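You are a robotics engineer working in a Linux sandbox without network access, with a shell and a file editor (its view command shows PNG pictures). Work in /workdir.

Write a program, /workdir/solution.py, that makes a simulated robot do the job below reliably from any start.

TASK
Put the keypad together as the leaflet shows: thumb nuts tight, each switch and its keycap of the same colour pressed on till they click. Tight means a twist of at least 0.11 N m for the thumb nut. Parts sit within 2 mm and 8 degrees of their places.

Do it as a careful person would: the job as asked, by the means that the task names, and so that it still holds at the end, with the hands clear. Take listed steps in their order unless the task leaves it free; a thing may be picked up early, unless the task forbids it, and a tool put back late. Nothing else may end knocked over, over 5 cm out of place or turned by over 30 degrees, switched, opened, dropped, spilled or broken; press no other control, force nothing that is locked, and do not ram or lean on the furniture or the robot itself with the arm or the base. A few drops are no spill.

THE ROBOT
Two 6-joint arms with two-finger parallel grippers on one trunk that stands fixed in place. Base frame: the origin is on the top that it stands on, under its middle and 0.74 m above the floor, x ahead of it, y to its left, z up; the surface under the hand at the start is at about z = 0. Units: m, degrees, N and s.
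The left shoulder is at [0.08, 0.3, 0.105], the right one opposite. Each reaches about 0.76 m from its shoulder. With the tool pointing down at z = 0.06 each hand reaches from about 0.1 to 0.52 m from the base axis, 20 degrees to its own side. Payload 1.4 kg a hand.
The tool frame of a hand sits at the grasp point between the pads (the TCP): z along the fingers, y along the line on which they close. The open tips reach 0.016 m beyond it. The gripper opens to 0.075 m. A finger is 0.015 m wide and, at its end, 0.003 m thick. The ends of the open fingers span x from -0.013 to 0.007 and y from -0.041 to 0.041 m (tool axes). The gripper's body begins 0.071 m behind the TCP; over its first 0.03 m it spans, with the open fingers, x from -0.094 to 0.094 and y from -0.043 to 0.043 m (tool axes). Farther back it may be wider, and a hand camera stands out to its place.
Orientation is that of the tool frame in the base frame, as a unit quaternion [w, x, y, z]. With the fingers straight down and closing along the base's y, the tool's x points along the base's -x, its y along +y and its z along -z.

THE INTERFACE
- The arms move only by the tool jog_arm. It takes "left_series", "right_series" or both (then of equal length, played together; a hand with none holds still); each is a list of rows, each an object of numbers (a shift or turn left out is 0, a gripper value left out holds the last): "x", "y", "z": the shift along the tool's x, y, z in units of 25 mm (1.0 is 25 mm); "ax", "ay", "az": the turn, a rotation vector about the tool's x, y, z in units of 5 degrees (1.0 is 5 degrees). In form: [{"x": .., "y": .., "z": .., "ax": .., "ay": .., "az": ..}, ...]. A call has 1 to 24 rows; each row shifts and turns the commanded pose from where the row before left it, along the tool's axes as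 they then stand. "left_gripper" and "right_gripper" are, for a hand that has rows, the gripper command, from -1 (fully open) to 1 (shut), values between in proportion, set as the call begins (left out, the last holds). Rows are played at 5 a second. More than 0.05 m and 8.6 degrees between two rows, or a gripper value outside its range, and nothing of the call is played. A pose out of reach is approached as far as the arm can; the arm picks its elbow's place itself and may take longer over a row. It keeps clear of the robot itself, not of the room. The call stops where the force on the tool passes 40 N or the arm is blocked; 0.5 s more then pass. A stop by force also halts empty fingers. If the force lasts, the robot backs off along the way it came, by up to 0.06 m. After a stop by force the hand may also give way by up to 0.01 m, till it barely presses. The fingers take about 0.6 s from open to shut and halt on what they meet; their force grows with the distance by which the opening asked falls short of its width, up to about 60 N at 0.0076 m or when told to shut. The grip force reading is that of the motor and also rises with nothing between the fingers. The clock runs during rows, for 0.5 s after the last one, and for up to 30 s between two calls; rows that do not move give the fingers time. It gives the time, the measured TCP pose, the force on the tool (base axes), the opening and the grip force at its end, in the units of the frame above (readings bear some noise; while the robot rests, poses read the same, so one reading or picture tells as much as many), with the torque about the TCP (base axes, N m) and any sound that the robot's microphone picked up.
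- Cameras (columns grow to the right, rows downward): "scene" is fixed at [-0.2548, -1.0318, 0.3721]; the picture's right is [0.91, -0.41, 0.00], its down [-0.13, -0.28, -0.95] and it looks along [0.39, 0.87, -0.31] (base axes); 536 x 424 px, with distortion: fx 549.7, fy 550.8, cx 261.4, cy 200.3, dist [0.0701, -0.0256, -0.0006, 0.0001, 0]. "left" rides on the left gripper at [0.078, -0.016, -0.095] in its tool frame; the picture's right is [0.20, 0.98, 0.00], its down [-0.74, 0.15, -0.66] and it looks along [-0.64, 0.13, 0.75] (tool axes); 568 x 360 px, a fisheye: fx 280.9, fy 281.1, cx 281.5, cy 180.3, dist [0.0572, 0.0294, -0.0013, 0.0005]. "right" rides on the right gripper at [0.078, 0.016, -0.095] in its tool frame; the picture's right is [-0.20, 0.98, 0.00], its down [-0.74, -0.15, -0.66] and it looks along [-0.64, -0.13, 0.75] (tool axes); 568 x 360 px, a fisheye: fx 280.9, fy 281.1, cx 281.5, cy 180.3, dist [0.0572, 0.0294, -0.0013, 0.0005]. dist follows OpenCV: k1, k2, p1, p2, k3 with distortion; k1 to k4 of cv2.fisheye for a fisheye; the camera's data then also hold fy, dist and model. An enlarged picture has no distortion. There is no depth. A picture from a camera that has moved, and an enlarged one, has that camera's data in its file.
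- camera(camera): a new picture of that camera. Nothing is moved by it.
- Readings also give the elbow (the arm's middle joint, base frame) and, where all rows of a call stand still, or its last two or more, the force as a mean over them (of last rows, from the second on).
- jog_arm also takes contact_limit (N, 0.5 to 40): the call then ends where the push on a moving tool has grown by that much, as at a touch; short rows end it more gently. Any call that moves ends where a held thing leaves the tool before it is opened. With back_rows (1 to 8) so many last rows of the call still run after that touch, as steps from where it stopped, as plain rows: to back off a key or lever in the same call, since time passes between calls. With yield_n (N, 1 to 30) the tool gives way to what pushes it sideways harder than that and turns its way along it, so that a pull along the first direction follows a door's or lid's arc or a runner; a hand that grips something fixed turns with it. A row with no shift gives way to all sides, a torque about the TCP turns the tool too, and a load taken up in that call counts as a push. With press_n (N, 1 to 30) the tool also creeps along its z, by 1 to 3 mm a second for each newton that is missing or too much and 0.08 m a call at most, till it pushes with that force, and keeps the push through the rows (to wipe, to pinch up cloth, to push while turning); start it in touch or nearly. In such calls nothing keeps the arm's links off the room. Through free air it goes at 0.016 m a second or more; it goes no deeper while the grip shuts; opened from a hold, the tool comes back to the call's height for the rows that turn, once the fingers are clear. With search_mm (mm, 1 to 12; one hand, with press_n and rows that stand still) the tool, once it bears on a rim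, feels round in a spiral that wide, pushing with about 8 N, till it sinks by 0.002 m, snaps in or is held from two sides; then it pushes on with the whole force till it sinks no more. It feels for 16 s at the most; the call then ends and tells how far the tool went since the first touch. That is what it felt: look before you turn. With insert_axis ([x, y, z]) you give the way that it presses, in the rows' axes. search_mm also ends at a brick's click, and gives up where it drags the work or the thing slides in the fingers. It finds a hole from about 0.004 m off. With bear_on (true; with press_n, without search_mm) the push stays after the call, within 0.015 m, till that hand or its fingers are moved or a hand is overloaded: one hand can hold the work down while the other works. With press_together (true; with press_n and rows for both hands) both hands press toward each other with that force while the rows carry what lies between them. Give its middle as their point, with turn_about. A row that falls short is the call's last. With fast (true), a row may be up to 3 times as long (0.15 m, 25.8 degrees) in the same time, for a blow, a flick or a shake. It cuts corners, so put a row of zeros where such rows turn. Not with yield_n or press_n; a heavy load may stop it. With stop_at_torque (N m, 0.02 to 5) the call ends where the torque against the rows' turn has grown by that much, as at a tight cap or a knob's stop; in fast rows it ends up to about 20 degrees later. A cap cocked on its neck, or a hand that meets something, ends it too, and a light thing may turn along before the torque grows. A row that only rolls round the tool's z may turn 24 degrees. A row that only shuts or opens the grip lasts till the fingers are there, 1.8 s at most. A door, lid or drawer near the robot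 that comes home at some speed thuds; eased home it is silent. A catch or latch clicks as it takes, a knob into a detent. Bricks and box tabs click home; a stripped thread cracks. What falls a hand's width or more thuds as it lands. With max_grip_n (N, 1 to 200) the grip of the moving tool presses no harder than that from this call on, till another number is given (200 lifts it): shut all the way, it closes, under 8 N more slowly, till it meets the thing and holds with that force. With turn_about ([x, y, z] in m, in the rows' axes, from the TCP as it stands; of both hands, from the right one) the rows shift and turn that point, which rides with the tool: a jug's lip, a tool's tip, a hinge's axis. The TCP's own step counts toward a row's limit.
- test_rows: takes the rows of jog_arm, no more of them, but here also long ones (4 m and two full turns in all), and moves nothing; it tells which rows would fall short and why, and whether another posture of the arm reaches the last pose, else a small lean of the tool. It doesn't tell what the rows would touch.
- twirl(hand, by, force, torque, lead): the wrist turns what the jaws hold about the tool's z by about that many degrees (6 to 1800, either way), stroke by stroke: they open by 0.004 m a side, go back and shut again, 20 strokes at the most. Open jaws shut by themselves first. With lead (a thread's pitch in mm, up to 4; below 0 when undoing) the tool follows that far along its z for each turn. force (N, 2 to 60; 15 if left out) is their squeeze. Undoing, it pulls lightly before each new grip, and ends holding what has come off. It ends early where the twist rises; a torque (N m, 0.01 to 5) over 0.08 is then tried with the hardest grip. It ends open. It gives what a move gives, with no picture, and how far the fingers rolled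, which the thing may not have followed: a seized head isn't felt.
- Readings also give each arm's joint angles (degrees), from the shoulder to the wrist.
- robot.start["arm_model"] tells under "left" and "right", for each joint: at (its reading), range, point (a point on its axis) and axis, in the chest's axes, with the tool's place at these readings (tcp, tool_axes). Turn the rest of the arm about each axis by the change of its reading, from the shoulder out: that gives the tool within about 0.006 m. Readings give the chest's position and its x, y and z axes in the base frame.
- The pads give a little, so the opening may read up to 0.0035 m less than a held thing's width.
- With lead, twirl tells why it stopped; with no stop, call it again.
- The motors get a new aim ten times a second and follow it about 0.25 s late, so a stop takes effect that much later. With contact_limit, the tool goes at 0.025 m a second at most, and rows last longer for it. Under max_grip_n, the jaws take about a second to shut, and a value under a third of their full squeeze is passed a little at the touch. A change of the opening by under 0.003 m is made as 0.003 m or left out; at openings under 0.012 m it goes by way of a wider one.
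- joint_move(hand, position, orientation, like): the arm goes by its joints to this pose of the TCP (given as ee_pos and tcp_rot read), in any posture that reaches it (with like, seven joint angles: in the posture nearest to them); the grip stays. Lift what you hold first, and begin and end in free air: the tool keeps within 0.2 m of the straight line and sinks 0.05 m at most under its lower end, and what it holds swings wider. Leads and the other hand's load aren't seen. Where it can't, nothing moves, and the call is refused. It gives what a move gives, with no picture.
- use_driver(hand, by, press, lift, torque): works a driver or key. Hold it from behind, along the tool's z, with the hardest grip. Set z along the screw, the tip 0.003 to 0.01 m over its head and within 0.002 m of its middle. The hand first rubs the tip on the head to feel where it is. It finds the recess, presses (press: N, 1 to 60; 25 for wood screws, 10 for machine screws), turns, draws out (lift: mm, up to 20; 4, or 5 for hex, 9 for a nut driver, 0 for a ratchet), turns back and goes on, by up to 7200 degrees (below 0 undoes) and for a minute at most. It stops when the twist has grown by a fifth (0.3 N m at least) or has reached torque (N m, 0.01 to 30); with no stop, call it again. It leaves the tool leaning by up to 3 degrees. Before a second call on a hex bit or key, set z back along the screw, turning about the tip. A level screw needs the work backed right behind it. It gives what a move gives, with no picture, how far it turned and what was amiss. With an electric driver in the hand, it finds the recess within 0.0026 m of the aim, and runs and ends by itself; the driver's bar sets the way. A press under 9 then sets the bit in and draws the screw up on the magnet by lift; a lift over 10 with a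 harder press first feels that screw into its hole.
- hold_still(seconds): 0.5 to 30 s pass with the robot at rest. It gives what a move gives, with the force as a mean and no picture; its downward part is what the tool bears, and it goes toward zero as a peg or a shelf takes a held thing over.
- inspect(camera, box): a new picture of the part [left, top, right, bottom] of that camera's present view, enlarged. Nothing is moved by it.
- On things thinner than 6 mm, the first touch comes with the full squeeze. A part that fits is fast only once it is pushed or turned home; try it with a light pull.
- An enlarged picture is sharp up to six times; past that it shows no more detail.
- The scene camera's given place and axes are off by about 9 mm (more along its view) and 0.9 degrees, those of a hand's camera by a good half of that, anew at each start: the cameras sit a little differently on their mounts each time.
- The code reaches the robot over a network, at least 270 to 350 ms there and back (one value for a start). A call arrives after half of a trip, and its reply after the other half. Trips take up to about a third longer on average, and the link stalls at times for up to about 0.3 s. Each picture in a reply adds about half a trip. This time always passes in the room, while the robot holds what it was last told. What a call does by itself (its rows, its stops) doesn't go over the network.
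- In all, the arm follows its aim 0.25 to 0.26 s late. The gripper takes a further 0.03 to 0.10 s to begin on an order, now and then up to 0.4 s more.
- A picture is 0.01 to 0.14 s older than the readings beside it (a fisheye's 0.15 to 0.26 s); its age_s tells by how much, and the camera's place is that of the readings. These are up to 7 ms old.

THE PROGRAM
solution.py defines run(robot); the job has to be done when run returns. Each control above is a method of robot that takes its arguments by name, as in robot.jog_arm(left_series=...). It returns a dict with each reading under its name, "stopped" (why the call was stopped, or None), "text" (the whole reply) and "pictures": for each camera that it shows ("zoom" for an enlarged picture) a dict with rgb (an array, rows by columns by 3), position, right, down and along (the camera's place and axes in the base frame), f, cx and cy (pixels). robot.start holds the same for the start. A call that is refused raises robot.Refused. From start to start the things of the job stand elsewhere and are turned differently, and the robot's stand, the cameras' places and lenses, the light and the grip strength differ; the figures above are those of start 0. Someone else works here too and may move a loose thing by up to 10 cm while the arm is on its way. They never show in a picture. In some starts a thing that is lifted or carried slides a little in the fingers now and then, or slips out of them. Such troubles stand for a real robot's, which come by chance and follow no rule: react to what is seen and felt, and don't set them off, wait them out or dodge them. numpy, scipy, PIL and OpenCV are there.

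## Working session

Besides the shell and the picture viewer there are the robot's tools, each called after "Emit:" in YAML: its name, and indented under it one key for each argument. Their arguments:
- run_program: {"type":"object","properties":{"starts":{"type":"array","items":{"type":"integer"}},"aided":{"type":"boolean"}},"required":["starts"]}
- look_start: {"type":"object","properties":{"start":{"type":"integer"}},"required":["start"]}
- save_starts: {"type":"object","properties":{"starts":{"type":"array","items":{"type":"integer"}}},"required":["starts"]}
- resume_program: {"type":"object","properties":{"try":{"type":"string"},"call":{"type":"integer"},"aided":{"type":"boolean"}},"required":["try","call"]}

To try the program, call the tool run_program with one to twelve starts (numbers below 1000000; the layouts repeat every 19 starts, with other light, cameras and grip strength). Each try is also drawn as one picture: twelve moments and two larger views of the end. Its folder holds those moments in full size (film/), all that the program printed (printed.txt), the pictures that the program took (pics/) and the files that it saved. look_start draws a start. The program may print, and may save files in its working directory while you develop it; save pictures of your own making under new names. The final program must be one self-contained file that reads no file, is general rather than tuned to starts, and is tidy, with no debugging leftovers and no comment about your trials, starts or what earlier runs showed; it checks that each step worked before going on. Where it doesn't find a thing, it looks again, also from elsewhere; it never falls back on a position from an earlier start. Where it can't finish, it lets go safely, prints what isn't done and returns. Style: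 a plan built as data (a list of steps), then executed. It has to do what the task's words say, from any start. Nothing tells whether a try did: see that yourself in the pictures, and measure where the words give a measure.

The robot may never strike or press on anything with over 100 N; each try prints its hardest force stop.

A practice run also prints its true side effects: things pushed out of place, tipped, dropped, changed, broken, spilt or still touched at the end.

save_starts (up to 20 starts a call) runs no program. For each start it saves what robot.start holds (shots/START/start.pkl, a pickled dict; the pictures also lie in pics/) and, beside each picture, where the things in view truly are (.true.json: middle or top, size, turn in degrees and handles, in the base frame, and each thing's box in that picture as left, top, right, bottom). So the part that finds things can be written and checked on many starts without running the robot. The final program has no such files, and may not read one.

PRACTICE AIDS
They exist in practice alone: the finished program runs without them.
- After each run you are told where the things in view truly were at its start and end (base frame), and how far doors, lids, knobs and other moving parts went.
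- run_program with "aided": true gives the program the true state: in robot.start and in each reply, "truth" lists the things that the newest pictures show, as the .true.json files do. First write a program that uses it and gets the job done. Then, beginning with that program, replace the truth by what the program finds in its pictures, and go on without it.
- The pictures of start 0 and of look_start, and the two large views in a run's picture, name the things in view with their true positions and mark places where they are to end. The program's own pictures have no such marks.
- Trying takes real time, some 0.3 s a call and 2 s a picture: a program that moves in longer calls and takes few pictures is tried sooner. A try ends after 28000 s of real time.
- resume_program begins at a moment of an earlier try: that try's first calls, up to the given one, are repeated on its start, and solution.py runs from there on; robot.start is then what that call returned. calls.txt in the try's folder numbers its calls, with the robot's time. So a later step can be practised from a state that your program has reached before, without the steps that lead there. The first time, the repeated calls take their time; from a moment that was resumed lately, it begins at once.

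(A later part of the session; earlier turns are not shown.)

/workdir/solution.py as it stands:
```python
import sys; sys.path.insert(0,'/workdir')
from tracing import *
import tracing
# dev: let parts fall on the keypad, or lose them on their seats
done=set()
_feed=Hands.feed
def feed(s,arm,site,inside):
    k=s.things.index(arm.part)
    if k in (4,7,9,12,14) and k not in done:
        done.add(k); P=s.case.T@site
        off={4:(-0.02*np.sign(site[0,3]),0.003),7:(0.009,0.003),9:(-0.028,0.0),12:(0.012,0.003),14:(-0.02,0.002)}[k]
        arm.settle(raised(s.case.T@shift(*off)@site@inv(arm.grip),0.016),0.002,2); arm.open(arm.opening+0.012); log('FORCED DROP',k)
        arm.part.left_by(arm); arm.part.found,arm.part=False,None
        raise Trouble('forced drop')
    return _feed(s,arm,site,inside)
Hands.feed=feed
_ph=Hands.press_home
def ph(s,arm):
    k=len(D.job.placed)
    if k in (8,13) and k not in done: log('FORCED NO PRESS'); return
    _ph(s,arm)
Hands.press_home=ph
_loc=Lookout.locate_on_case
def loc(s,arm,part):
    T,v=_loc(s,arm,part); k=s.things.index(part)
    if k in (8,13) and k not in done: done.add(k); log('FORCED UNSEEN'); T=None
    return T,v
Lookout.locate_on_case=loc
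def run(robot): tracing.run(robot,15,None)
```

Emit:
run_program:
  starts: [57,59,63,67]

```text
start 57: the program ran to its end; ended at 656 s after 427 calls; force stops 0; side effects: none; picture: runs/064_start57/film.png
truly, at the start (base frame, m): keypad case middle [0.333, -0.187, 0.015], turned -72.0 degrees; circuit board middle [0.352, 0.06, 0.013], turned -90.0 degrees; switch plate middle [0.334, -0.424, 0.016], turned -90.0 degrees; thumb nut middle [0.151, 0.158, 0.012], turned -114.0 degrees; thumb nut middle [0.402, -0.426, 0.006], turned -81.0 degrees; red switch middle [0.107, 0.104, 0.008], turned -6.0 degrees; orange switch middle [0.205, -0.154, 0.008], turned 74.0 degrees; yellow switch middle [0.323, 0.15, 0.014], turned 28.0 degrees; green switch middle [0.307, -0.037, 0.014], turned 131.0 degrees; blue switch middle [0.038, -0.102, 0.008], turned -143.0 degrees; purple switch middle [0.437, 0.056, 0.008], turned 127.0 degrees; red keycap middle [0.286, -0.471, 0.012], turned 30.0 degrees; orange keycap middle [0.226, -0.254, 0.006], turned -160.0 degrees; yellow keycap middle [0.143, -0.448, 0.012], turned 45.0 degrees; green keycap middle [0.088, -0.445, 0.006], turned -156.0 degrees; blue keycap middle [0.245, -0.206, 0.006], turned 35.0 degrees
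truly, at the end (base frame, m): keypad case middle [0.333, -0.187, 0.015], turned -72.0 degrees; circuit board middle [0.335, -0.186, 0.014], turned -72.0 degrees; switch plate middle [0.333, -0.187, 0.02], turned 108.0 degrees; thumb nut middle [0.354, -0.251, 0.028], turned 18.0 degrees; thumb nut middle [0.306, -0.105, 0.028], turned 139.0 degrees; red switch middle [0.107, 0.104, 0.008], turned -6.0 degrees; orange switch middle [0.205, -0.154, 0.008], turned 74.0 degrees; yellow switch middle [0.323, 0.15, 0.014], turned 28.0 degrees; green switch middle [0.307, -0.037, 0.014], turned 131.0 degrees; blue switch middle [0.038, -0.102, 0.008], turned -143.0 degrees; purple switch middle [0.437, 0.056, 0.008], turned 127.0 degrees; red keycap middle [0.286, -0.471, 0.012], turned 30.0 degrees; orange keycap middle [0.226, -0.254, 0.006], turned -160.0 degrees; yellow keycap middle [0.143, -0.448, 0.012], turned 45.0 degrees; green keycap middle [0.088, -0.445, 0.006], turned -156.0 degrees; blue keycap middle [0.245, -0.206, 0.006], turned 35.0 degrees
tighten the brass nut: there is no way to take it
tighten the brass nut: forced drop
tighten the brass nut: there is no way to take it
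tighten the brass nut: there is no way to take it
tighten the brass nut: there is no way to take it
tighten the brass nut: there is no way to take it
tighten the brass nut: there is no way to take it
tighten the brass nut: there is no way to take it
tighten the brass nut: there is no way to take it
tighten the brass nut: there is no way to take it
tighten the brass nut: there is no way to take it
tighten the brass nut: there is no way to take it
undone 11

start 59: the program ran to its end; ended at 2949 s after 2081 calls; force stops 6, the hardest at 44 N; side effects: none; picture: runs/064_start59/film.png
truly, at the start (base frame, m): keypad case middle [0.3, 0.07, 0.015], turned -90.0 degrees; circuit board middle [0.397, 0.344, 0.013], turned -95.0 degrees; switch plate middle [0.347, -0.177, 0.016], turned -92.0 degrees; thumb nut middle [0.249, 0.201, 0.006], turned -30.0 degrees; thumb nut middle [0.364, -0.013, 0.006], turned -152.0 degrees; orange switch middle [0.449, 0.172, 0.008], turned -173.0 degrees; yellow switch middle [0.159, 0.279, 0.006], turned -13.0 degrees; green switch middle [0.39, 0.436, 0.014], turned -4.0 degrees; blue switch middle [0.29, 0.214, 0.008], turned -134.0 degrees; purple switch middle [0.107, 0.112, 0.008], turned -5.0 degrees; red keycap middle [0.432, -0.024, 0.006], turned 157.0 degrees; orange keycap middle [0.338, -0.312, 0.006], turned 57.0 degrees; yellow keycap middle [0.244, 0.037, 0.006], turned -173.0 degrees; green keycap middle [0.202, -0.254, 0.012], turned -58.0 degrees; blue keycap middle [0.132, -0.122, 0.01], turned 120.0 degrees; purple keycap middle [0.166, -0.017, 0.006], turned 84.0 degrees
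truly, at the end (base frame, m): keypad case middle [0.222, -0.026, 0.015], turned -54.0 degrees; circuit board middle [0.223, -0.025, 0.014], turned -55.0 degrees; switch plate middle [0.222, -0.026, 0.02], turned -54.0 degrees; thumb nut middle [0.183, 0.026, 0.03], turned -30.0 degrees; thumb nut middle [0.172, 0.044, 0.028], turned 23.0 degrees; orange switch middle [0.449, 0.172, 0.008], turned -173.0 degrees; yellow switch middle [0.159, 0.279, 0.006], turned -13.0 degrees; green switch middle [0.39, 0.436, 0.014], turned -4.0 degrees; blue switch middle [0.29, 0.214, 0.008], turned -134.0 degrees; purple switch middle [0.107, 0.112, 0.008], turned -5.0 degrees; red keycap middle [0.432, -0.024, 0.006], turned 157.0 degrees; orange keycap middle [0.341, -0.33, 0.006], turned 82.0 degrees; yellow keycap middle [0.242, 0.011, 0.006], turned -137.0 degrees; green keycap middle [0.207, -0.308, 0.012], turned -47.0 degrees; blue keycap middle [0.102, -0.131, 0.006], turned 94.0 degrees; purple keycap middle [0.166, -0.017, 0.006], turned 84.0 degrees
tighten the brass nut: forced drop
tighten the brass nut: there is no way to take it
tighten the brass nut: there is no way to take it
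tighten the brass nut: the left arm was stopped in row 1 (left hand): the force on the tool passed its limit a
tighten the brass nut: the left arm was stopped in row 1 (left hand): the force on the tool passed its limit a
tighten the brass nut: the left arm was stopped in row 1 (left hand): the force on the tool passed its limit a
tighten the brass nut: the left arm was stopped in row 1 (left hand): the force on the tool passed its limit a
tighten the brass nut: the left arm was stopped in row 1 (left hand): the force on the tool passed its limit a
tighten the brass nut: the left arm was stopped in row 1 (left hand): the force on the tool passed its limit a
tighten the brass nut: the left arm was stopped in row 2 (left hand): the held thing left the tool; the comman
tighten the brass nut: it isn't where it was
tighten the brass nut: it isn't where it was
tighten the brass nut: the brass nut isn't to be found
undone 11

start 63: the program ran to its end; ended at 1927 s after 1313 calls; force stops 8, the hardest at 47 N; side effects: none; picture: runs/064_start63/film.png
truly, at the start (base frame, m): keypad case middle [0.356, 0.242, 0.015], turned -92.0 degrees; circuit board middle [0.461, 0.477, 0.013], turned -87.0 degrees; switch plate middle [0.453, -0.06, 0.016], turned -97.0 degrees; thumb nut middle [0.466, 0.573, 0.012], turned 65.0 degrees; thumb nut middle [0.278, -0.087, 0.012], turned -143.0 degrees; red switch middle [0.285, 0.158, 0.008], turned 102.0 degrees; orange switch middle [0.4, 0.56, 0.014], turned 29.0 degrees; yellow switch middle [0.266, 0.269, 0.008], turned 75.0 degrees; green switch middle [0.229, 0.552, 0.008], turned 178.0 degrees; blue switch middle [0.302, 0.377, 0.014], turned -161.0 degrees; purple switch middle [0.398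, 0.434, 0.014], turned 49.0 degrees; red keycap middle [0.162, -0.013, 0.006], turned -34.0 degrees; orange keycap middle [0.211, 0.114, 0.006], turned -177.0 degrees; yellow keycap middle [0.308, 0.056, 0.012], turned -124.0 degrees; green keycap middle [0.35, -0.101, 0.012], turned 90.0 degrees; blue keycap middle [0.323, 0.098, 0.006], turned -114.0 degrees
truly, at the end (base frame, m): keypad case middle [0.118, 0.47, 0.015], turned -166.0 degrees; circuit board middle [0.119, 0.468, 0.014], turned -166.0 degrees; switch plate middle [0.118, 0.47, 0.02], turned -167.0 degrees; thumb nut middle [0.202, 0.49, 0.028], turned 174.0 degrees; thumb nut middle [0.035, 0.45, 0.028], turned 60.0 degrees; red switch middle [0.165, 0.481, 0.025], turned 103.0 degrees; orange switch middle [0.146, 0.477, 0.025], turned 104.0 degrees; yellow switch middle [0.128, 0.472, 0.025], turned 13.0 degrees; green switch middle [0.109, 0.468, 0.026], turned 103.0 degrees; blue switch middle [0.302, 0.377, 0.014], turned -161.0 degrees; red keycap middle [0.131, -0.058, 0.006], turned 0.0 degrees; orange keycap middle [0.201, 0.167, 0.006], turned -124.0 degrees; yellow keycap middle [0.268, -0.013, 0.012], turned -93.0 degrees; green keycap middle [0.348, -0.142, 0.012], turned 104.0 degrees; blue keycap middle [0.046, -0.045, 0.006], turned -129.0 degrees; cell middle [0.37, -0.34, 0.015], turned -90.0 degrees
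tighten the brass nut: forced drop
tighten the brass nut: the left arm didn't arrive
tighten the brass nut: the left arm was stopped in row 3 (left hand): the force on the tool passed its limit a
tighten the brass nut: the left arm was stopped in row 4 (left hand): the force on the tool passed its limit a
tighten the brass nut: the left arm was stopped in row 4 (left hand): the force on the tool passed its limit a
tighten the brass nut: the left arm was stopped in row 4 (left hand): the force on the tool passed its limit a
tighten the brass nut: the left arm was stopped in row 4 (left hand): the force on the tool passed its limit a
tighten the brass nut: the left arm was stopped in row 4 (left hand): the force on the tool passed its limit a
tighten the brass nut: the left arm was stopped in row 3 (left hand): the force on the tool passed its limit a
tighten the brass nut: the left arm was stopped in row 2 (left hand): the held thing left the tool; the comman
tighten the brass nut: the case isn't where it was
tighten the brass nut: the left arm didn't arrive
click the yellow switch: forced drop
click the yellow switch: the left arm was stopped in row 2 (left hand): the force on the tool passed its limit
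click the green switch: it doesn't lie on its seat
click the green switch: there is no way to take it
click the green switch: there is no way to take it
click the green switch: there is no way to take it
click the green switch: there is no way to take it
click the green switch: there is no way to take it
click the green switch: there is no way to take it
click the green switch: there is no way to take it
click the green switch: there is no way to take it
click the green switch: there is no way to take it
click the green switch: there is no way to take it
click the green switch: there is no way to take it
undone 7

start 67: the program ran to its end; ended at 720 s after 508 calls; force stops 0; side effects: none; picture: runs/064_start67/film.png
truly, at the start (base frame, m): keypad case middle [0.308, 0.071, 0.015], turned -87.0 degrees; circuit board middle [0.407, 0.321, 0.013], turned -94.0 degrees; switch plate middle [0.413, -0.165, 0.016], turned -94.0 degrees; thumb nut middle [0.244, 0.368, 0.012], turned 132.0 degrees; thumb nut middle [0.318, -0.318, 0.006], turned -11.0 degrees; red switch middle [0.412, 0.199, 0.006], turned 167.0 degrees; orange switch middle [0.114, 0.178, 0.008], turned -1.0 degrees; yellow switch middle [0.211, 0.139, 0.008], turned 28.0 degrees; green switch middle [0.274, 0.288, 0.014], turned 34.0 degrees; blue switch middle [0.323, 0.211, 0.008], turned 111.0 degrees; red keycap middle [0.039, -0.155, 0.006], turned -94.0 degrees; orange keycap middle [0.262, -0.111, 0.012], turned 152.0 degrees; yellow keycap middle [0.166, -0.132, 0.006], turned 154.0 degrees; green keycap middle [0.256, -0.299, 0.006], turned 79.0 degrees; blue keycap middle [0.22, 0.058, 0.006], turned 3.0 degrees; purple keycap middle [0.137, -0.078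, 0.006], turned -17.0 degrees
truly, at the end (base frame, m): 
tighten the brass nut: forced drop
tighten the brass nut: there is no way to take it
tighten the brass nut: there is no way to take it
tighten the brass nut: there is no way to take it
tighten the brass nut: there is no way to take it
tighten the brass nut: there is no way to take it
tighten the brass nut: there is no way to take it
tighten the brass nut: there is no way to take it
tighten the brass nut: there is no way to take it
tighten the brass nut: there is no way to take it
tighten the brass nut: there is no way to take it
tighten the brass nut: there is no way to take it
tighten the brass nut: there is no way to take it
undone 11
```

```bash
cd /workdir && ls runs | tail -12 && cat lg.sh && cat build.sh && wc -l src/*.py && diff -rq src src_b
```

```text
061_start49
062_start40
062_start43
062_start45
062_start46
063_start46
063_start53
063_start56
064_start57
064_start59
064_start63
064_start67
#!/bin/bash
# lg.sh RUN STEP [N]: the log of one step
sed -n "/=== STEP $2 /,/=== STEP $(($2+1)) /p" runs/$1/log.txt | grep -v ' note(\|check_grip(. \.)\|^ \{4,\}[0-9]* sight(' | cut -c1-${4:-135} | head -${3:-80}
#!/bin/bash
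cd /workdir; cat head.txt src/*.py > solution.py; python -m py_compile solution.py && wc -l solution.py
   100 src/a_geom.py
   193 src/b_shapes.py
   252 src/c_fit.py
    73 src/d_chain.py
   341 src/e_arm.py
   201 src/f_find.py
   251 src/g_room.py
   327 src/h_plan.py
   259 src/i_eyes.py
   356 src/j_hands.py
   218 src/k_job.py
  2571 total
Files src/f_find.py and src_b/f_find.py differ
Files src/g_room.py and src_b/g_room.py differ
Files src/i_eyes.py and src_b/i_eyes.py differ
Files src/j_hands.py and src_b/j_hands.py differ
Files src/k_job.py and src_b/k_job.py differ
```

```bash
cd /workdir && cat solution.py && cat src/k_job.py
```

```text
import sys; sys.path.insert(0,'/workdir')
from tracing import *
import tracing
# dev: let parts fall on the keypad, or lose them on their seats
done=set()
_feed=Hands.feed
def feed(s,arm,site,inside):
    k=s.things.index(arm.part)
    if k in (4,7,9,12,14) and k not in done:
        done.add(k); P=s.case.T@site
        off={4:(-0.02*np.sign(site[0,3]),0.003),7:(0.009,0.003),9:(-0.028,0.0),12:(0.012,0.003),14:(-0.02,0.002)}[k]
        arm.settle(raised(s.case.T@shift(*off)@site@inv(arm.grip),0.016),0.002,2); arm.open(arm.opening+0.012); log('FORCED DROP',k)
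        arm.part.left_by(arm); arm.part.found,arm.part=False,None
        raise Trouble('forced drop')
    return _feed(s,arm,site,inside)
Hands.feed=feed
_ph=Hands.press_home
def ph(s,arm):
    k=len(D.job.placed)
    if k in (8,13) and k not in done: log('FORCED NO PRESS'); return
    _ph(s,arm)
Hands.press_home=ph
_loc=Lookout.locate_on_case
def loc(s,arm,part):
    T,v=_loc(s,arm,part); k=s.things.index(part)
    if k in (8,13) and k not in done: done.add(k); log('FORCED UNSEEN'); T=None
    return T,v
Lookout.locate_on_case=loc
def run(robot): tracing.run(robot,15,None)


# ---------------------------------------------------------------- the job

@dataclass(frozen=True)
class Step:
    """What is done to which part, and where along the case (mm)."""
    action: str
    kind: str
    colour: str = None
    x: float = 0.0

    def __str__(self):
        return " ".join(filter(None, (self.action, "the", self.colour, self.kind)))


PLAN = [Step("stand", "case"),
        Step("lay", "board"),
        Step("lay", "plate"),
        *(Step("tighten", "nut", "brass", x) for x in STUDS),
        *(Step("click", "switch", colour, x) for colour, x in zip(COLOURS, HOLES)),
        *(Step("click", "keycap", colour, x) for colour, x in zip(COLOURS, HOLES))]
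TRIES, TAPS = 12, 6
SLACKS = (2.0, 3.4)
MISHAPS = (Trouble, ArithmeticError, LookupError, TypeError, ValueError, cv2.error)


class Job:
    """Carries out steps. An action goes on from whatever state a trouble has left."""

    def __init__(self, robot, plan):
        self.plan, self.things = plan, [Thing(step.kind, step.colour) for step in plan]
        self.case, self.link = self.things[0], Link(robot)
        self.hands = Hands(self.link, self.things)
        self.planner, self.lookout = self.hands.planner, self.hands.lookout
        self.placed = {}

    def do(self, step):
        """Try a step till it has worked; tell whether it has."""
        for _ in range(TRIES):
            try:
                getattr(self, step.action)(step)
                return True
            except MISHAPS as trouble:
                print(f"{step}: {trouble}")
                self.recover()
        return False

    def recover(self):
        """Take stock of what the hands hold, and get them clear."""
        for arm in self.hands.arms:
            with contextlib.suppress(*MISHAPS):
                arm.play([STILL] * 2)
                if arm.part and arm.opening < 0.003:
                    arm.part.left_by(arm)
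                    arm.part.found, arm.part = False, None
                if not arm.part and arm.pose[2, 3] < 0.06:
                    self.hands.let_go(arm)
                elif arm.pose[2, 3] < 0.06:
                    arm.rise(0.02)
                if arm.part and (arm.part is self.case or not arm.grip_score):
                    self.put_aside(arm)

    def put_aside(self, arm, step=None):
        """Put the held part down on the table, ready for its step."""
        if arm.part is self.case:
            return self.hands.put_down(arm, self.planner.on_floor(self.case))
        for _ in range(TRIES):
            P = self.planner.put_down_pose(arm, step or self.plan[self.things.index(arm.part)])
            if self.hands.permits(arm, [P @ inv(arm.grip)]):
                return self.hands.put_down(arm, P)
        raise Trouble(f"there is no way to put the {arm.part} down")

    def stand(self, step):
        """Find everything, and see to it that the case stands where all of it can be worked on."""
        if not self.hands.awake:
            self.hands.wake()
        self.hands.find([self.case])
        self.move_case(self.plan[self.plan.index(step) + 1:])

    def move_case(self, steps):
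        """Set the case where these steps are better in reach, if there is such a place; tell whether there is."""
        for arm in self.hands.arms:
            if arm.part:
                self.put_aside(arm)
        move = self.planner.case_move(steps)
        if move:
            arm, grasp, goal = move
            poses = [grasp.on(resting(self.case)), grasp.on(goal)]
            if not self.hands.permits(arm, poses, HANDLING["case"].opening):
                raise Trouble("the case can't be held that way")
            if not self.hands.approach(arm, self.case, grasp):
                raise Trouble("the case isn't where it was")
            self.hands.pick(arm, self.case, grasp)
            self.hands.put_down(arm, goal)
            self.lookout.sight(arm)
        return bool(move)

    def choose(self, step):
        """The loose part to take for a step, and the arm and grasp for it."""
        loose = [thing for thing in self.things if (thing.kind, thing.colour) == (step.kind, step.colour)
                 and thing.site is None]
        for thing, arm, grasp in itertools.islice(self.planner.choices(step, self.hands.find(loose)), 120):
            if self.hands.permits(arm, [grasp.on(self.planner.on_floor(thing))], HANDLING[thing.kind].opening):
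                return thing, arm, grasp
        for thing in loose:
            thing.found = False
        raise Trouble("there is no way to take it")

    def fetch(self, step):
        """The arm that holds the step's part, after picking it up if need be."""
        for _ in range(6):
            for arm in self.hands.arms:
                if arm.part:
                    return arm
            thing, arm, grasp = self.choose(step)
            if self.hands.approach(arm, thing, grasp):
                self.hands.pick(arm, thing, grasp)
        raise Trouble("it isn't where it was")

    def bring(self, step):
        """Get the step's part onto its seat, by way of other places if need be. Gives the tool's lag there."""
        relays = 0
        for _ in range(TRIES):
            self.hands.find([self.case])
            least = self.planner.least(step, self.case.T)
            if least == np.inf:
                if not self.move_case(self.plan[self.plan.index(step):]):
                    raise Trouble("its seat is out of reach")
                continue
            arm = self.fetch(step)
            cost, site, poses = self.planner.ending(self.planner.seating_space(), arm, step, arm.grip, self.case.T)
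            if site is None or (relays < 2 and cost > DETOUR + least):
                relays += 1
                self.put_aside(arm, step)
                continue
            if not self.hands.permits(arm, poses):
                continue
            lag = self.hands.seat(arm, site)
            if lag is not None:
                part, arm.part = arm.part, None
                part.case, part.site = self.case, raised(site, HANDLING[step.kind].rest * MM)
                self.placed[step] = arm, part
                return lag
        raise Trouble("it can't be brought to its seat")

    def check(self, step, aside, tilt):
        """See that the step's part lies on its seat (mm, degrees) and isn't jammed there. Else it is loose again."""
        arm, part = self.placed[step]
        T, view = self.hands.locate(arm, part)
        jammed = part.stops >= TAPS and not self.link.clicked
        if T is None or jammed or norm((T - site_of(step))[:2, 3]) > aside * MM or gap(T, part.site)[1] > tilt:
            part.seen(view, part.T if T is None else self.case.T @ T, moved=True)
            part.site, part.found, part.stops = None, T is not None, 0
            del self.placed[step]
            raise Trouble("it doesn't lie on its seat")

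    def is_down(self, step):
        """Whether a nut that has stopped turning lies on the plate. One that has stopped twice may seem higher."""
        arm, nut = self.placed[step]
        T, seat = self.hands.locate(arm, nut)[0], site_of(step)[2, 3]
        height = (nut.site if T is None else T)[2, 3]
        down = height - seat < SLACKS[nut.stops - 1] * MM
        nut.site = at_height(nut.site, seat if down else height)
        return down

    def lay(self, step):
        if step not in self.placed:
            lag = self.bring(step)
            self.hands.let_go(self.placed[step][0], lag)
        self.check(step, 1.3, 2.0)

    def tighten(self, step):
        in_hand = step not in self.placed
        if in_hand:
            self.bring(step)
        arm, nut = self.placed[step]
        if not in_hand and not nut.stops:
            self.check(step, 2.0, 8.0)
        while not (nut.stops and self.is_down(step)):
            if nut.stops == len(SLACKS):
                raise Trouble("it is tight but not down")
            self.hands.screw_down(arm, nut, in_hand)
            in_hand, nut.stops = False, nut.stops + 1
            self.hands.let_go(arm)

    def click(self, step):
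        if step not in self.placed:
            self.bring(step)
            arm = self.placed[step][0]
            arm.shut(200)
            self.hands.press_home(arm)
            self.hands.let_go(arm)
        part = self.placed[step][1]
        self.check(step, 2.0, 8.0)
        if not self.link.clicked:
            self.placed[step] = self.hands.tap(part), part
            self.check(step, 2.0, 8.0)
        if not self.link.clicked:
            raise Trouble("it hasn't clicked")
        part.site = at_height(part.site, site_of(step)[2, 3])

    def withdraw(self):
        """Put down whatever is held and take the hands away."""
        for arm in self.hands.arms:
            with contextlib.suppress(*MISHAPS):
                if arm.part:
                    self.put_aside(arm)
        for arm in self.hands.arms:
            with contextlib.suppress(*MISHAPS):
                self.hands.park(arm)


def run(robot):
    job = Job(robot, PLAN)
    undone = list(itertools.dropwhile(job.do, PLAN))
    job.withdraw()
    print("Not done: " + ", ".join(map(str, undone)) if undone else "The keypad is put together.")
```

```bash
cd /workdir && cat src/i_eyes.py && diff src_b/f_find.py src/f_find.py; diff src_b/g_room.py src/g_room.py
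```

```text
# ---------------------------------------------------------------- keeping track of the things

NUDGES = ((0, 0), (3, 0), (-3, 0), (6, 0), (-6, 0), (0, 3), (0, -3))
KEYS = 0.03


@functools.lru_cache(None)
def faint(kind):
    """A part's shape as a piece of the keypad, where a small part's edges count for less."""
    shape = copy.copy(SHAPES[kind])
    if kind in SMALL:
        shape.weight, shape.cue = shape.weight / 4, np.full(len(shape.cue), "")
    return shape


def colour_of(view, kind, T):
    hue = hue_of(view, kind, T)
    return "brass" if kind == "nut" else min(COLOURS, key=lambda colour: abs(HUES[colour] - hue))


def refit_small(view, thing, T, hiders):
    """Glare and shade can hide a part's colour, so its edges alone will do where it is just as expected."""
    def turned(fit):
        return min(gap(thing.alike(fit.T, T), T)[1], 12)

    kind, shape = thing.kind, thing.shape
    set_tint(view, thing.hue)
    starts = [shift(x * MM, y * MM) @ T for x, y in ((0, 0), (2, 2), (2, -2), (-2, 2), (-2, -2))]
    fits = [best_fit(view, shape, starts, (2.5, 1.5, 0.8, 0.4), hiders)]
    fits[0].score = likeness(view, kind, fits[0])
    if fits[0].score < 0.88:
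        fits.append(recognise(view, thing.hue, apply(T, shape.middle), [kind], hiders)[1])
    fits = [fit for fit in fits if fit.score > 0.3 and colour_of(view, kind, fit.T) == thing.colour]
    if not any(fit.score > 0.88 and turned(fit) < 12 for fit in fits):
        fits.append(best_fit(view, shape, starts, (1.5, 0.8, 0.4), hiders, ((1.5 * MM,) * 3, (1, 1, 2))))
        fits[-1].score *= min(1.0, 0.72 + 0.45 * filled(view, kind, fits[-1].T)) / USUAL_SCORE[kind] * 0.97
    return max(fits, key=lambda fit: fit.score - 0.01 * turned(fit) + min(fit.seen, 150) / 800)


def refit(view, thing, T, hiders=(), shape=None, spreads=((5 * MM,) * 3, (1.5, 1.5, 3))):
    """Fit a thing that should be near T. The score is about 1 where it is there."""
    kind, shape, hiders = thing.kind, shape or thing.shape, view.hiders + list(hiders)
    if kind in SMALL:
        fit = refit_small(view, thing, T, hiders)
    else:
        starts = [T @ shift(x * MM, y * MM) for x, y in NUDGES]
        fit = best_fit(view, shape, starts, (2.5, 1.5, 1, 0.5), hiders, spreads)
        if fit.score < 0.88 * USUAL_SCORE[kind] and angle(T[:3, 2], Z) < 10:
            starts = [T @ shift(x * MM, y * MM) for x in (-8, 0, 8) for y in range(-15, 16, 6)]
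            starts = [fit.T, best_fit(view, shape, starts, (9, 7, 5, 3, 2, 1, 0.5), hiders, spreads).T,
                      *match_long(view, kind, shape, T, 0.045, range(-12, 13, 3))]
            fit = best_fit(view, shape, starts, (4, 3, 2, 1, 0.5), hiders, spreads)
            starts = [fit.T @ shift(x * MM) for x in HOLES[1:4] - HOLES[2]]
            fit = best_fit(view, shape, starts, (2.5, 1.5, 1, 0.5), hiders, spreads)
        fit.score *= min(1.0, fit.seen / 100) / USUAL_SCORE[kind]
    fit.T = thing.alike(fit.T, T)
    return fit


class Lookout:
    """Finds the things in the pictures of the hands' cameras."""

    def __init__(self, room, things):
        self.room, self.things, self.case = room, things, things[0]
        self.calibration, self.no_parts = Calibration(room.arms), []

    def model(self, thing, without=None):
        """A thing's shape; that of the case includes what has been put on it."""
        parts = [part for part in self.things if part.site is not None and part is not without and thing is self.case]
        return joined([(thing.shape, np.eye(4)), *((faint(part.kind), part.site) for part in parts)])

    def note(self, thing, view, fit, learn=True):
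        """Take a fit for the thing's place, and learn from it about the arm."""
        middle = apply(fit.T, thing.shape.middle)
        thing.seen(view, fit.T, moved=not thing.found or norm(middle - thing.middle) > 0.045)
        height = None
        if thing.kind in LARGE:
            first = self.room.first_seen.get(thing.kind)
            if first is None or (thing.untouched and norm(first.middle - middle) > 0.15):
                first = self.room.first_seen[thing.kind] = copy.copy(thing)
            height = 0.0 if thing is self.case else STAND if first.key is thing.key else None
            first.sighting = thing.sighting if first.key is thing.key else first.sighting
        if learn:
            self.calibration.add(view, fit, thing.shape.middle, thing.key, height)

    def studs(self):
        return [apply(self.case.T, (x * MM, 0, 0.018)) for x in STUDS if self.case.found]

    def on_keypad(self, point):
        """Whether a point lies over the case, as high as its top or higher."""
        return self.case.found and np.all(np.abs(apply(inv(self.case.T), point) - 0.04 * Z) < (0.1, 0.026, 0.025))

    def screens(self, view, part):
        """The keypad, as what may hide a part's edges. Keys in front of the part hide its colour too."""
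        eye = view.eye[:3, 3] * (1, 1, 0)
        others = [other for other in self.things if other.site is not None and other.kind in SMALL]
        view.hiders += [(other.shape, other.T) for other in others
                        if norm(other.middle * (1, 1, 0) - eye) < norm(part.middle * (1, 1, 0) - eye) - 0.005]
        return [(self.model(self.case, part), self.case.T)]

    def confirm(self, arm, thing, margin=0.02, learn=True):
        """Look closely where a thing should be, and tell whether it is there."""
        shape = self.model(thing)
        view = arm.look(apply(thing.T, shape.corners), margin)
        hiders = self.screens(view, thing) if thing.kind in SMALL and self.on_keypad(thing.middle) else ()
        fit = refit(view, thing, thing.T, hiders, shape)
        there = fit.score > (0.7 if thing.kind in LARGE else 0.62)
        if there:
            self.note(thing, view, fit, learn and (thing.kind in SMALL or fit.score > 0.86))
        return there

    def scan(self, arm):
        """Look from where the arm stands for whatever is missing."""
        view = arm.look()
        self.room.views.append(view)
        for thing in self.things:
            if thing.kind in LARGE and thing.site is None and thing is not arm.part:
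                view.refresh()
                if thing.found and self.calibration.level_sightings(arm) < 4:
                    index, _ = visible_edges(view, thing.shape, thing.T, view.hiders)
                    plain = thing.shape.weight[index].sum() > 480 and norm(thing.middle - view.eye[:3, 3]) < 0.42
                    if plain and not self.confirm(arm, thing, 0.03):
                        self._seek_long(view, thing)
                if not thing.found:
                    self._seek_long(view, thing)
        self.room.chart(self.things)
        accounted, hues = [], [thing.hue for thing in self.things if thing.lost and thing.kind in SMALL]
        for hue, outline in blobs(view, [*HUE_BANDS, *((hue - 11, hue + 11) for hue in hues)]):
            view.refresh()
            self._seek_small(view, hue, outline.mean(0), accounted)
        view.smoothed.clear()

    def _seek_long(self, view, thing):
        kind, shape, spreads = thing.kind, self.model(thing), ((0.03,) * 3, (5, 5, 10))
        ahead = pose(p=view.on_level(view.size / 2, 0.0 if thing is self.case else STAND))
        starts = match_long(view, kind, shape, ahead, 0.26, range(0, 180, 5))
        if thing.sighting:
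            starts += [thing.T, *match_long(view, kind, shape, thing.T, 0.12, range(-40, 41, 5))]
        starts = [T for T in starts
                  if T[0, 3] > 0 and (self.room.tall[cells(T[:3, 3])] < 0.15 or T[0, 3] < LEAFLETS_FROM)]
        fit = best_fit(view, shape, starts, (10, 8, 6, 4, 2.5), view.hiders, spreads)
        if fit.score > 0.48 and fit.seen > 300:
            view = view.arm.look(apply(fit.T, shape.corners), 0.015)
            for slides, yaws, reaches in ((range(-20, 21, 10), range(0, SYMMETRY[kind], 180), (7, 4, 2)),
                                          (range(-12, 13, 3), (0,), (2, 1, 0.5))):
                starts = [restated(view, shape, fit.T, pair) @ turn(Z, yaw)
                          for pair in itertools.product(slides, repeat=2) for yaw in yaws]
                fit = best_fit(view, shape, [fit.T, *starts], reaches, view.hiders, spreads)
            fit = fit_shape([view], shape, fit.T, (1, 0.5), view.hiders)
            plausible = fit.seen > 300 and angle(fit.T[:3, 2], Z) < 20 and abs(fit.T[2, 3]) < 0.06
            if plausible and fit.score > 0.75 * USUAL_SCORE[kind] and beats_chance(view, shape, fit):
                if thing.found:  # it has been moved, or it was mistaken before
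                    self.calibration.forget(thing.key)
                    thing.found = False
                self.note(thing, view, fit, learn=fit.score > 0.86 * USUAL_SCORE[kind])
                for nut, stud in itertools.product(self.things if thing is self.case else (), self.studs()):
                    if nut.kind == "nut" and nut.found and nut.site is None and norm(nut.middle - stud) < 0.045:
                        nut.found = False

    def _seek_small(self, view, hue, pixel, accounted):
        """Make out a coloured patch, unless it is known or can't be a missing part. A lost one may be on the keypad."""
        alike = [thing for thing in self.things if thing.hue is not None and abs(thing.hue - hue) < 24]
        aloft = any(thing.lost for thing in alike) and self.on_keypad(view.on_level(pixel, KEYS))
        place = view.on_level(pixel, KEYS if aloft else 0.009)

        def shows_at(point, within):
            return norm(view.project(point) - pixel) < within * view.scale(place)

        known = [thing for thing in alike if thing.found and shows_at(thing.middle, 0.012)
                 and not (aloft and thing.site is not None)]
        accounted += known
        if (known or all(thing.found for thing in alike) or self.room.tall[cells(place)] > 0.06 * on_table(view, place)
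                or (25 < hue < 55 and not aloft and any(shows_at(stud, 0.015) for stud in self.studs()))
                or sum(norm(place - other) < (0.008 if aloft else 0.02) for other in self.no_parts) > 1):
            return
        view = view.arm.look(place, 0.022)
        kind, fit = recognise(view, hue, place)
        if fit.score < (0.82 if aloft else 0.72):
            self.no_parts.append(place)
            return
        colour, middle = colour_of(view, kind, fit.T), apply(fit.T, SHAPES[kind].middle)
        loose = [thing for thing in self.things if (thing.kind, thing.colour) == (kind, colour)
                 and thing not in accounted and thing is not view.arm.part]
        same = [thing for thing in loose if thing.found and norm(thing.middle - middle) < 0.05]
        for thing in (same or [thing for thing in loose if not thing.found])[:1]:
            accounted.append(thing)
            if thing.site is None:
                self.note(thing, view, fit)

    def check_grip(self, arm, view=None):
        """See how the held part lies in the fingers; in a given picture, if it still lies about as it did."""
        part = arm.part
        if view:
            view = view.empty_handed()
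            if part.hue is not None:
                set_tint(view, part.hue)
            T, spreads = view.tool @ arm.grip, np.multiply((0.3, 0.3, 0.3 if part.kind in LARGE else 0.02), MM)
            fit = fit_shape([view], part.shape, T, (0.8, 0.4), view.hiders, (T, spreads, (0.3,) * 3), view.eye[:3, :3])
            if fit.score > 0.85 * arm.grip_score:
                arm.grip = inv(view.tool) @ fit.T
                return
        view = arm.look(apply(arm.pose @ arm.grip, part.shape.corners), 0.008).empty_handed()
        shape, arm.grip_score = self.model(part), 0.0
        fit = refit(view, part, view.tool @ arm.grip, shape=shape)
        grip = inv(view.tool) @ fit.T
        astray = np.abs(apply(grip, shape.middle) - PAD)[1:].max()
        least, farthest = (0.55, 0.05) if part.kind in LARGE else (0.45, 0.016)
        if fit.score < least or astray > farthest:
            raise Trouble(f"the {part} can't be made out in the fingers")
        fit = fit_shape([view], shape, fit.T, (0.4,), view.hiders)
        if part.kind in SMALL:
            spreads = (2 * MM, 0.1 * MM, 2 * MM), (0.02, 5, 0.02)
            starts = [view.tool @ part.squared(start) for start in (grip, arm.grip)]
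            square = max((fit_shape([view], shape, T, (1.5, 0.8, 0.4), view.hiders, (T, *spreads), view.tool[:3, :3])
                          for T in starts), key=score_of)
            fit = square if square.score > 0.85 * fit.score else fit
        arm.grip, arm.grip_score = inv(view.tool) @ fit.T, fit.score

    def sight(self, arm, part=None, afresh=True):
        """See where the case is, with a part on it left out, and how the held part lies."""
        shape, C = self.model(self.case, part), self.case.T
        view = arm.look(apply(C, shape.corners), 0.006)
        hiders = [(part.shape, part.T)] if part else []
        spreads = (3 * MM, 3 * MM, 1.5 * MM), (0.4, 0.4, 1)
        fit = fit_shape([view], shape, C, (2.5, 1.5, 1, 0.5), view.hiders + hiders, (C, *spreads))
        fit.score /= USUAL_SCORE["case"]
        if afresh or fit.score < 0.93 * self.case.score:
            fit = max(fit, refit(view, self.case, C, hiders, shape, spreads), key=evidence)
        if fit.score < 0.62:
            self.case.found = False
            raise Trouble("the case isn't where it was")
        self.case.score = fit.score
        self.note(self.case, view, fit, learn=False)
        if arm.part:
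            self.check_grip(arm, view)
        return view

    def locate_on_case(self, arm, part):
        """Where a part that was put on the case lies, in the case's frame; None if it doesn't show there."""
        view = self.sight(arm, part)
        hiders = self.screens(view, part)
        fit = refit(view, part, part.T, hiders)
        if part.kind in SMALL:
            starts = [raised(part.T, height * MM) for height in (0, 1.5, 3)]
            spreads = (0.5 * MM, 0.5 * MM, 1.5 * MM), (1.5, 1.5, 3)
            seated = best_fit(view, part.shape, starts, (1.2, 0.7, 0.4), view.hiders + hiders, spreads)
            colour = min(1.0, filled(view, part.kind, seated.T) / 0.6)
            seated.score *= colour / USUAL_SCORE[part.kind]
            if arm.link.clicked and colour > 0.6:
                return part.site, view
            fit = seated if seated.score > 0.8 * fit.score else fit
        T = inv(self.case.T) @ fit.T
        if part.kind in SMALL:  # its bearing is seen better than its distance
            ray = unit(apply(T, part.shape.middle) - apply(inv(self.case.T), view.eye[:3, 3]))
            farther = (part.site - T)[:2, 3] @ ray[:2] / max(ray[:2] @ ray[:2], 0.15)
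            T = pose(p=ray * np.clip(farther, -4 * MM, 4 * MM)) @ T
        return T if fit.score > 0.55 else None, view
36c36
< def blobs(view):
---
> def blobs(view, bands):
39c39
<     for band in HUE_BANDS:
---
>     for band in bands:
28a29,32
>     @property
>     def lost(self):
>         return self.sighting is not None and not self.found
> 
```

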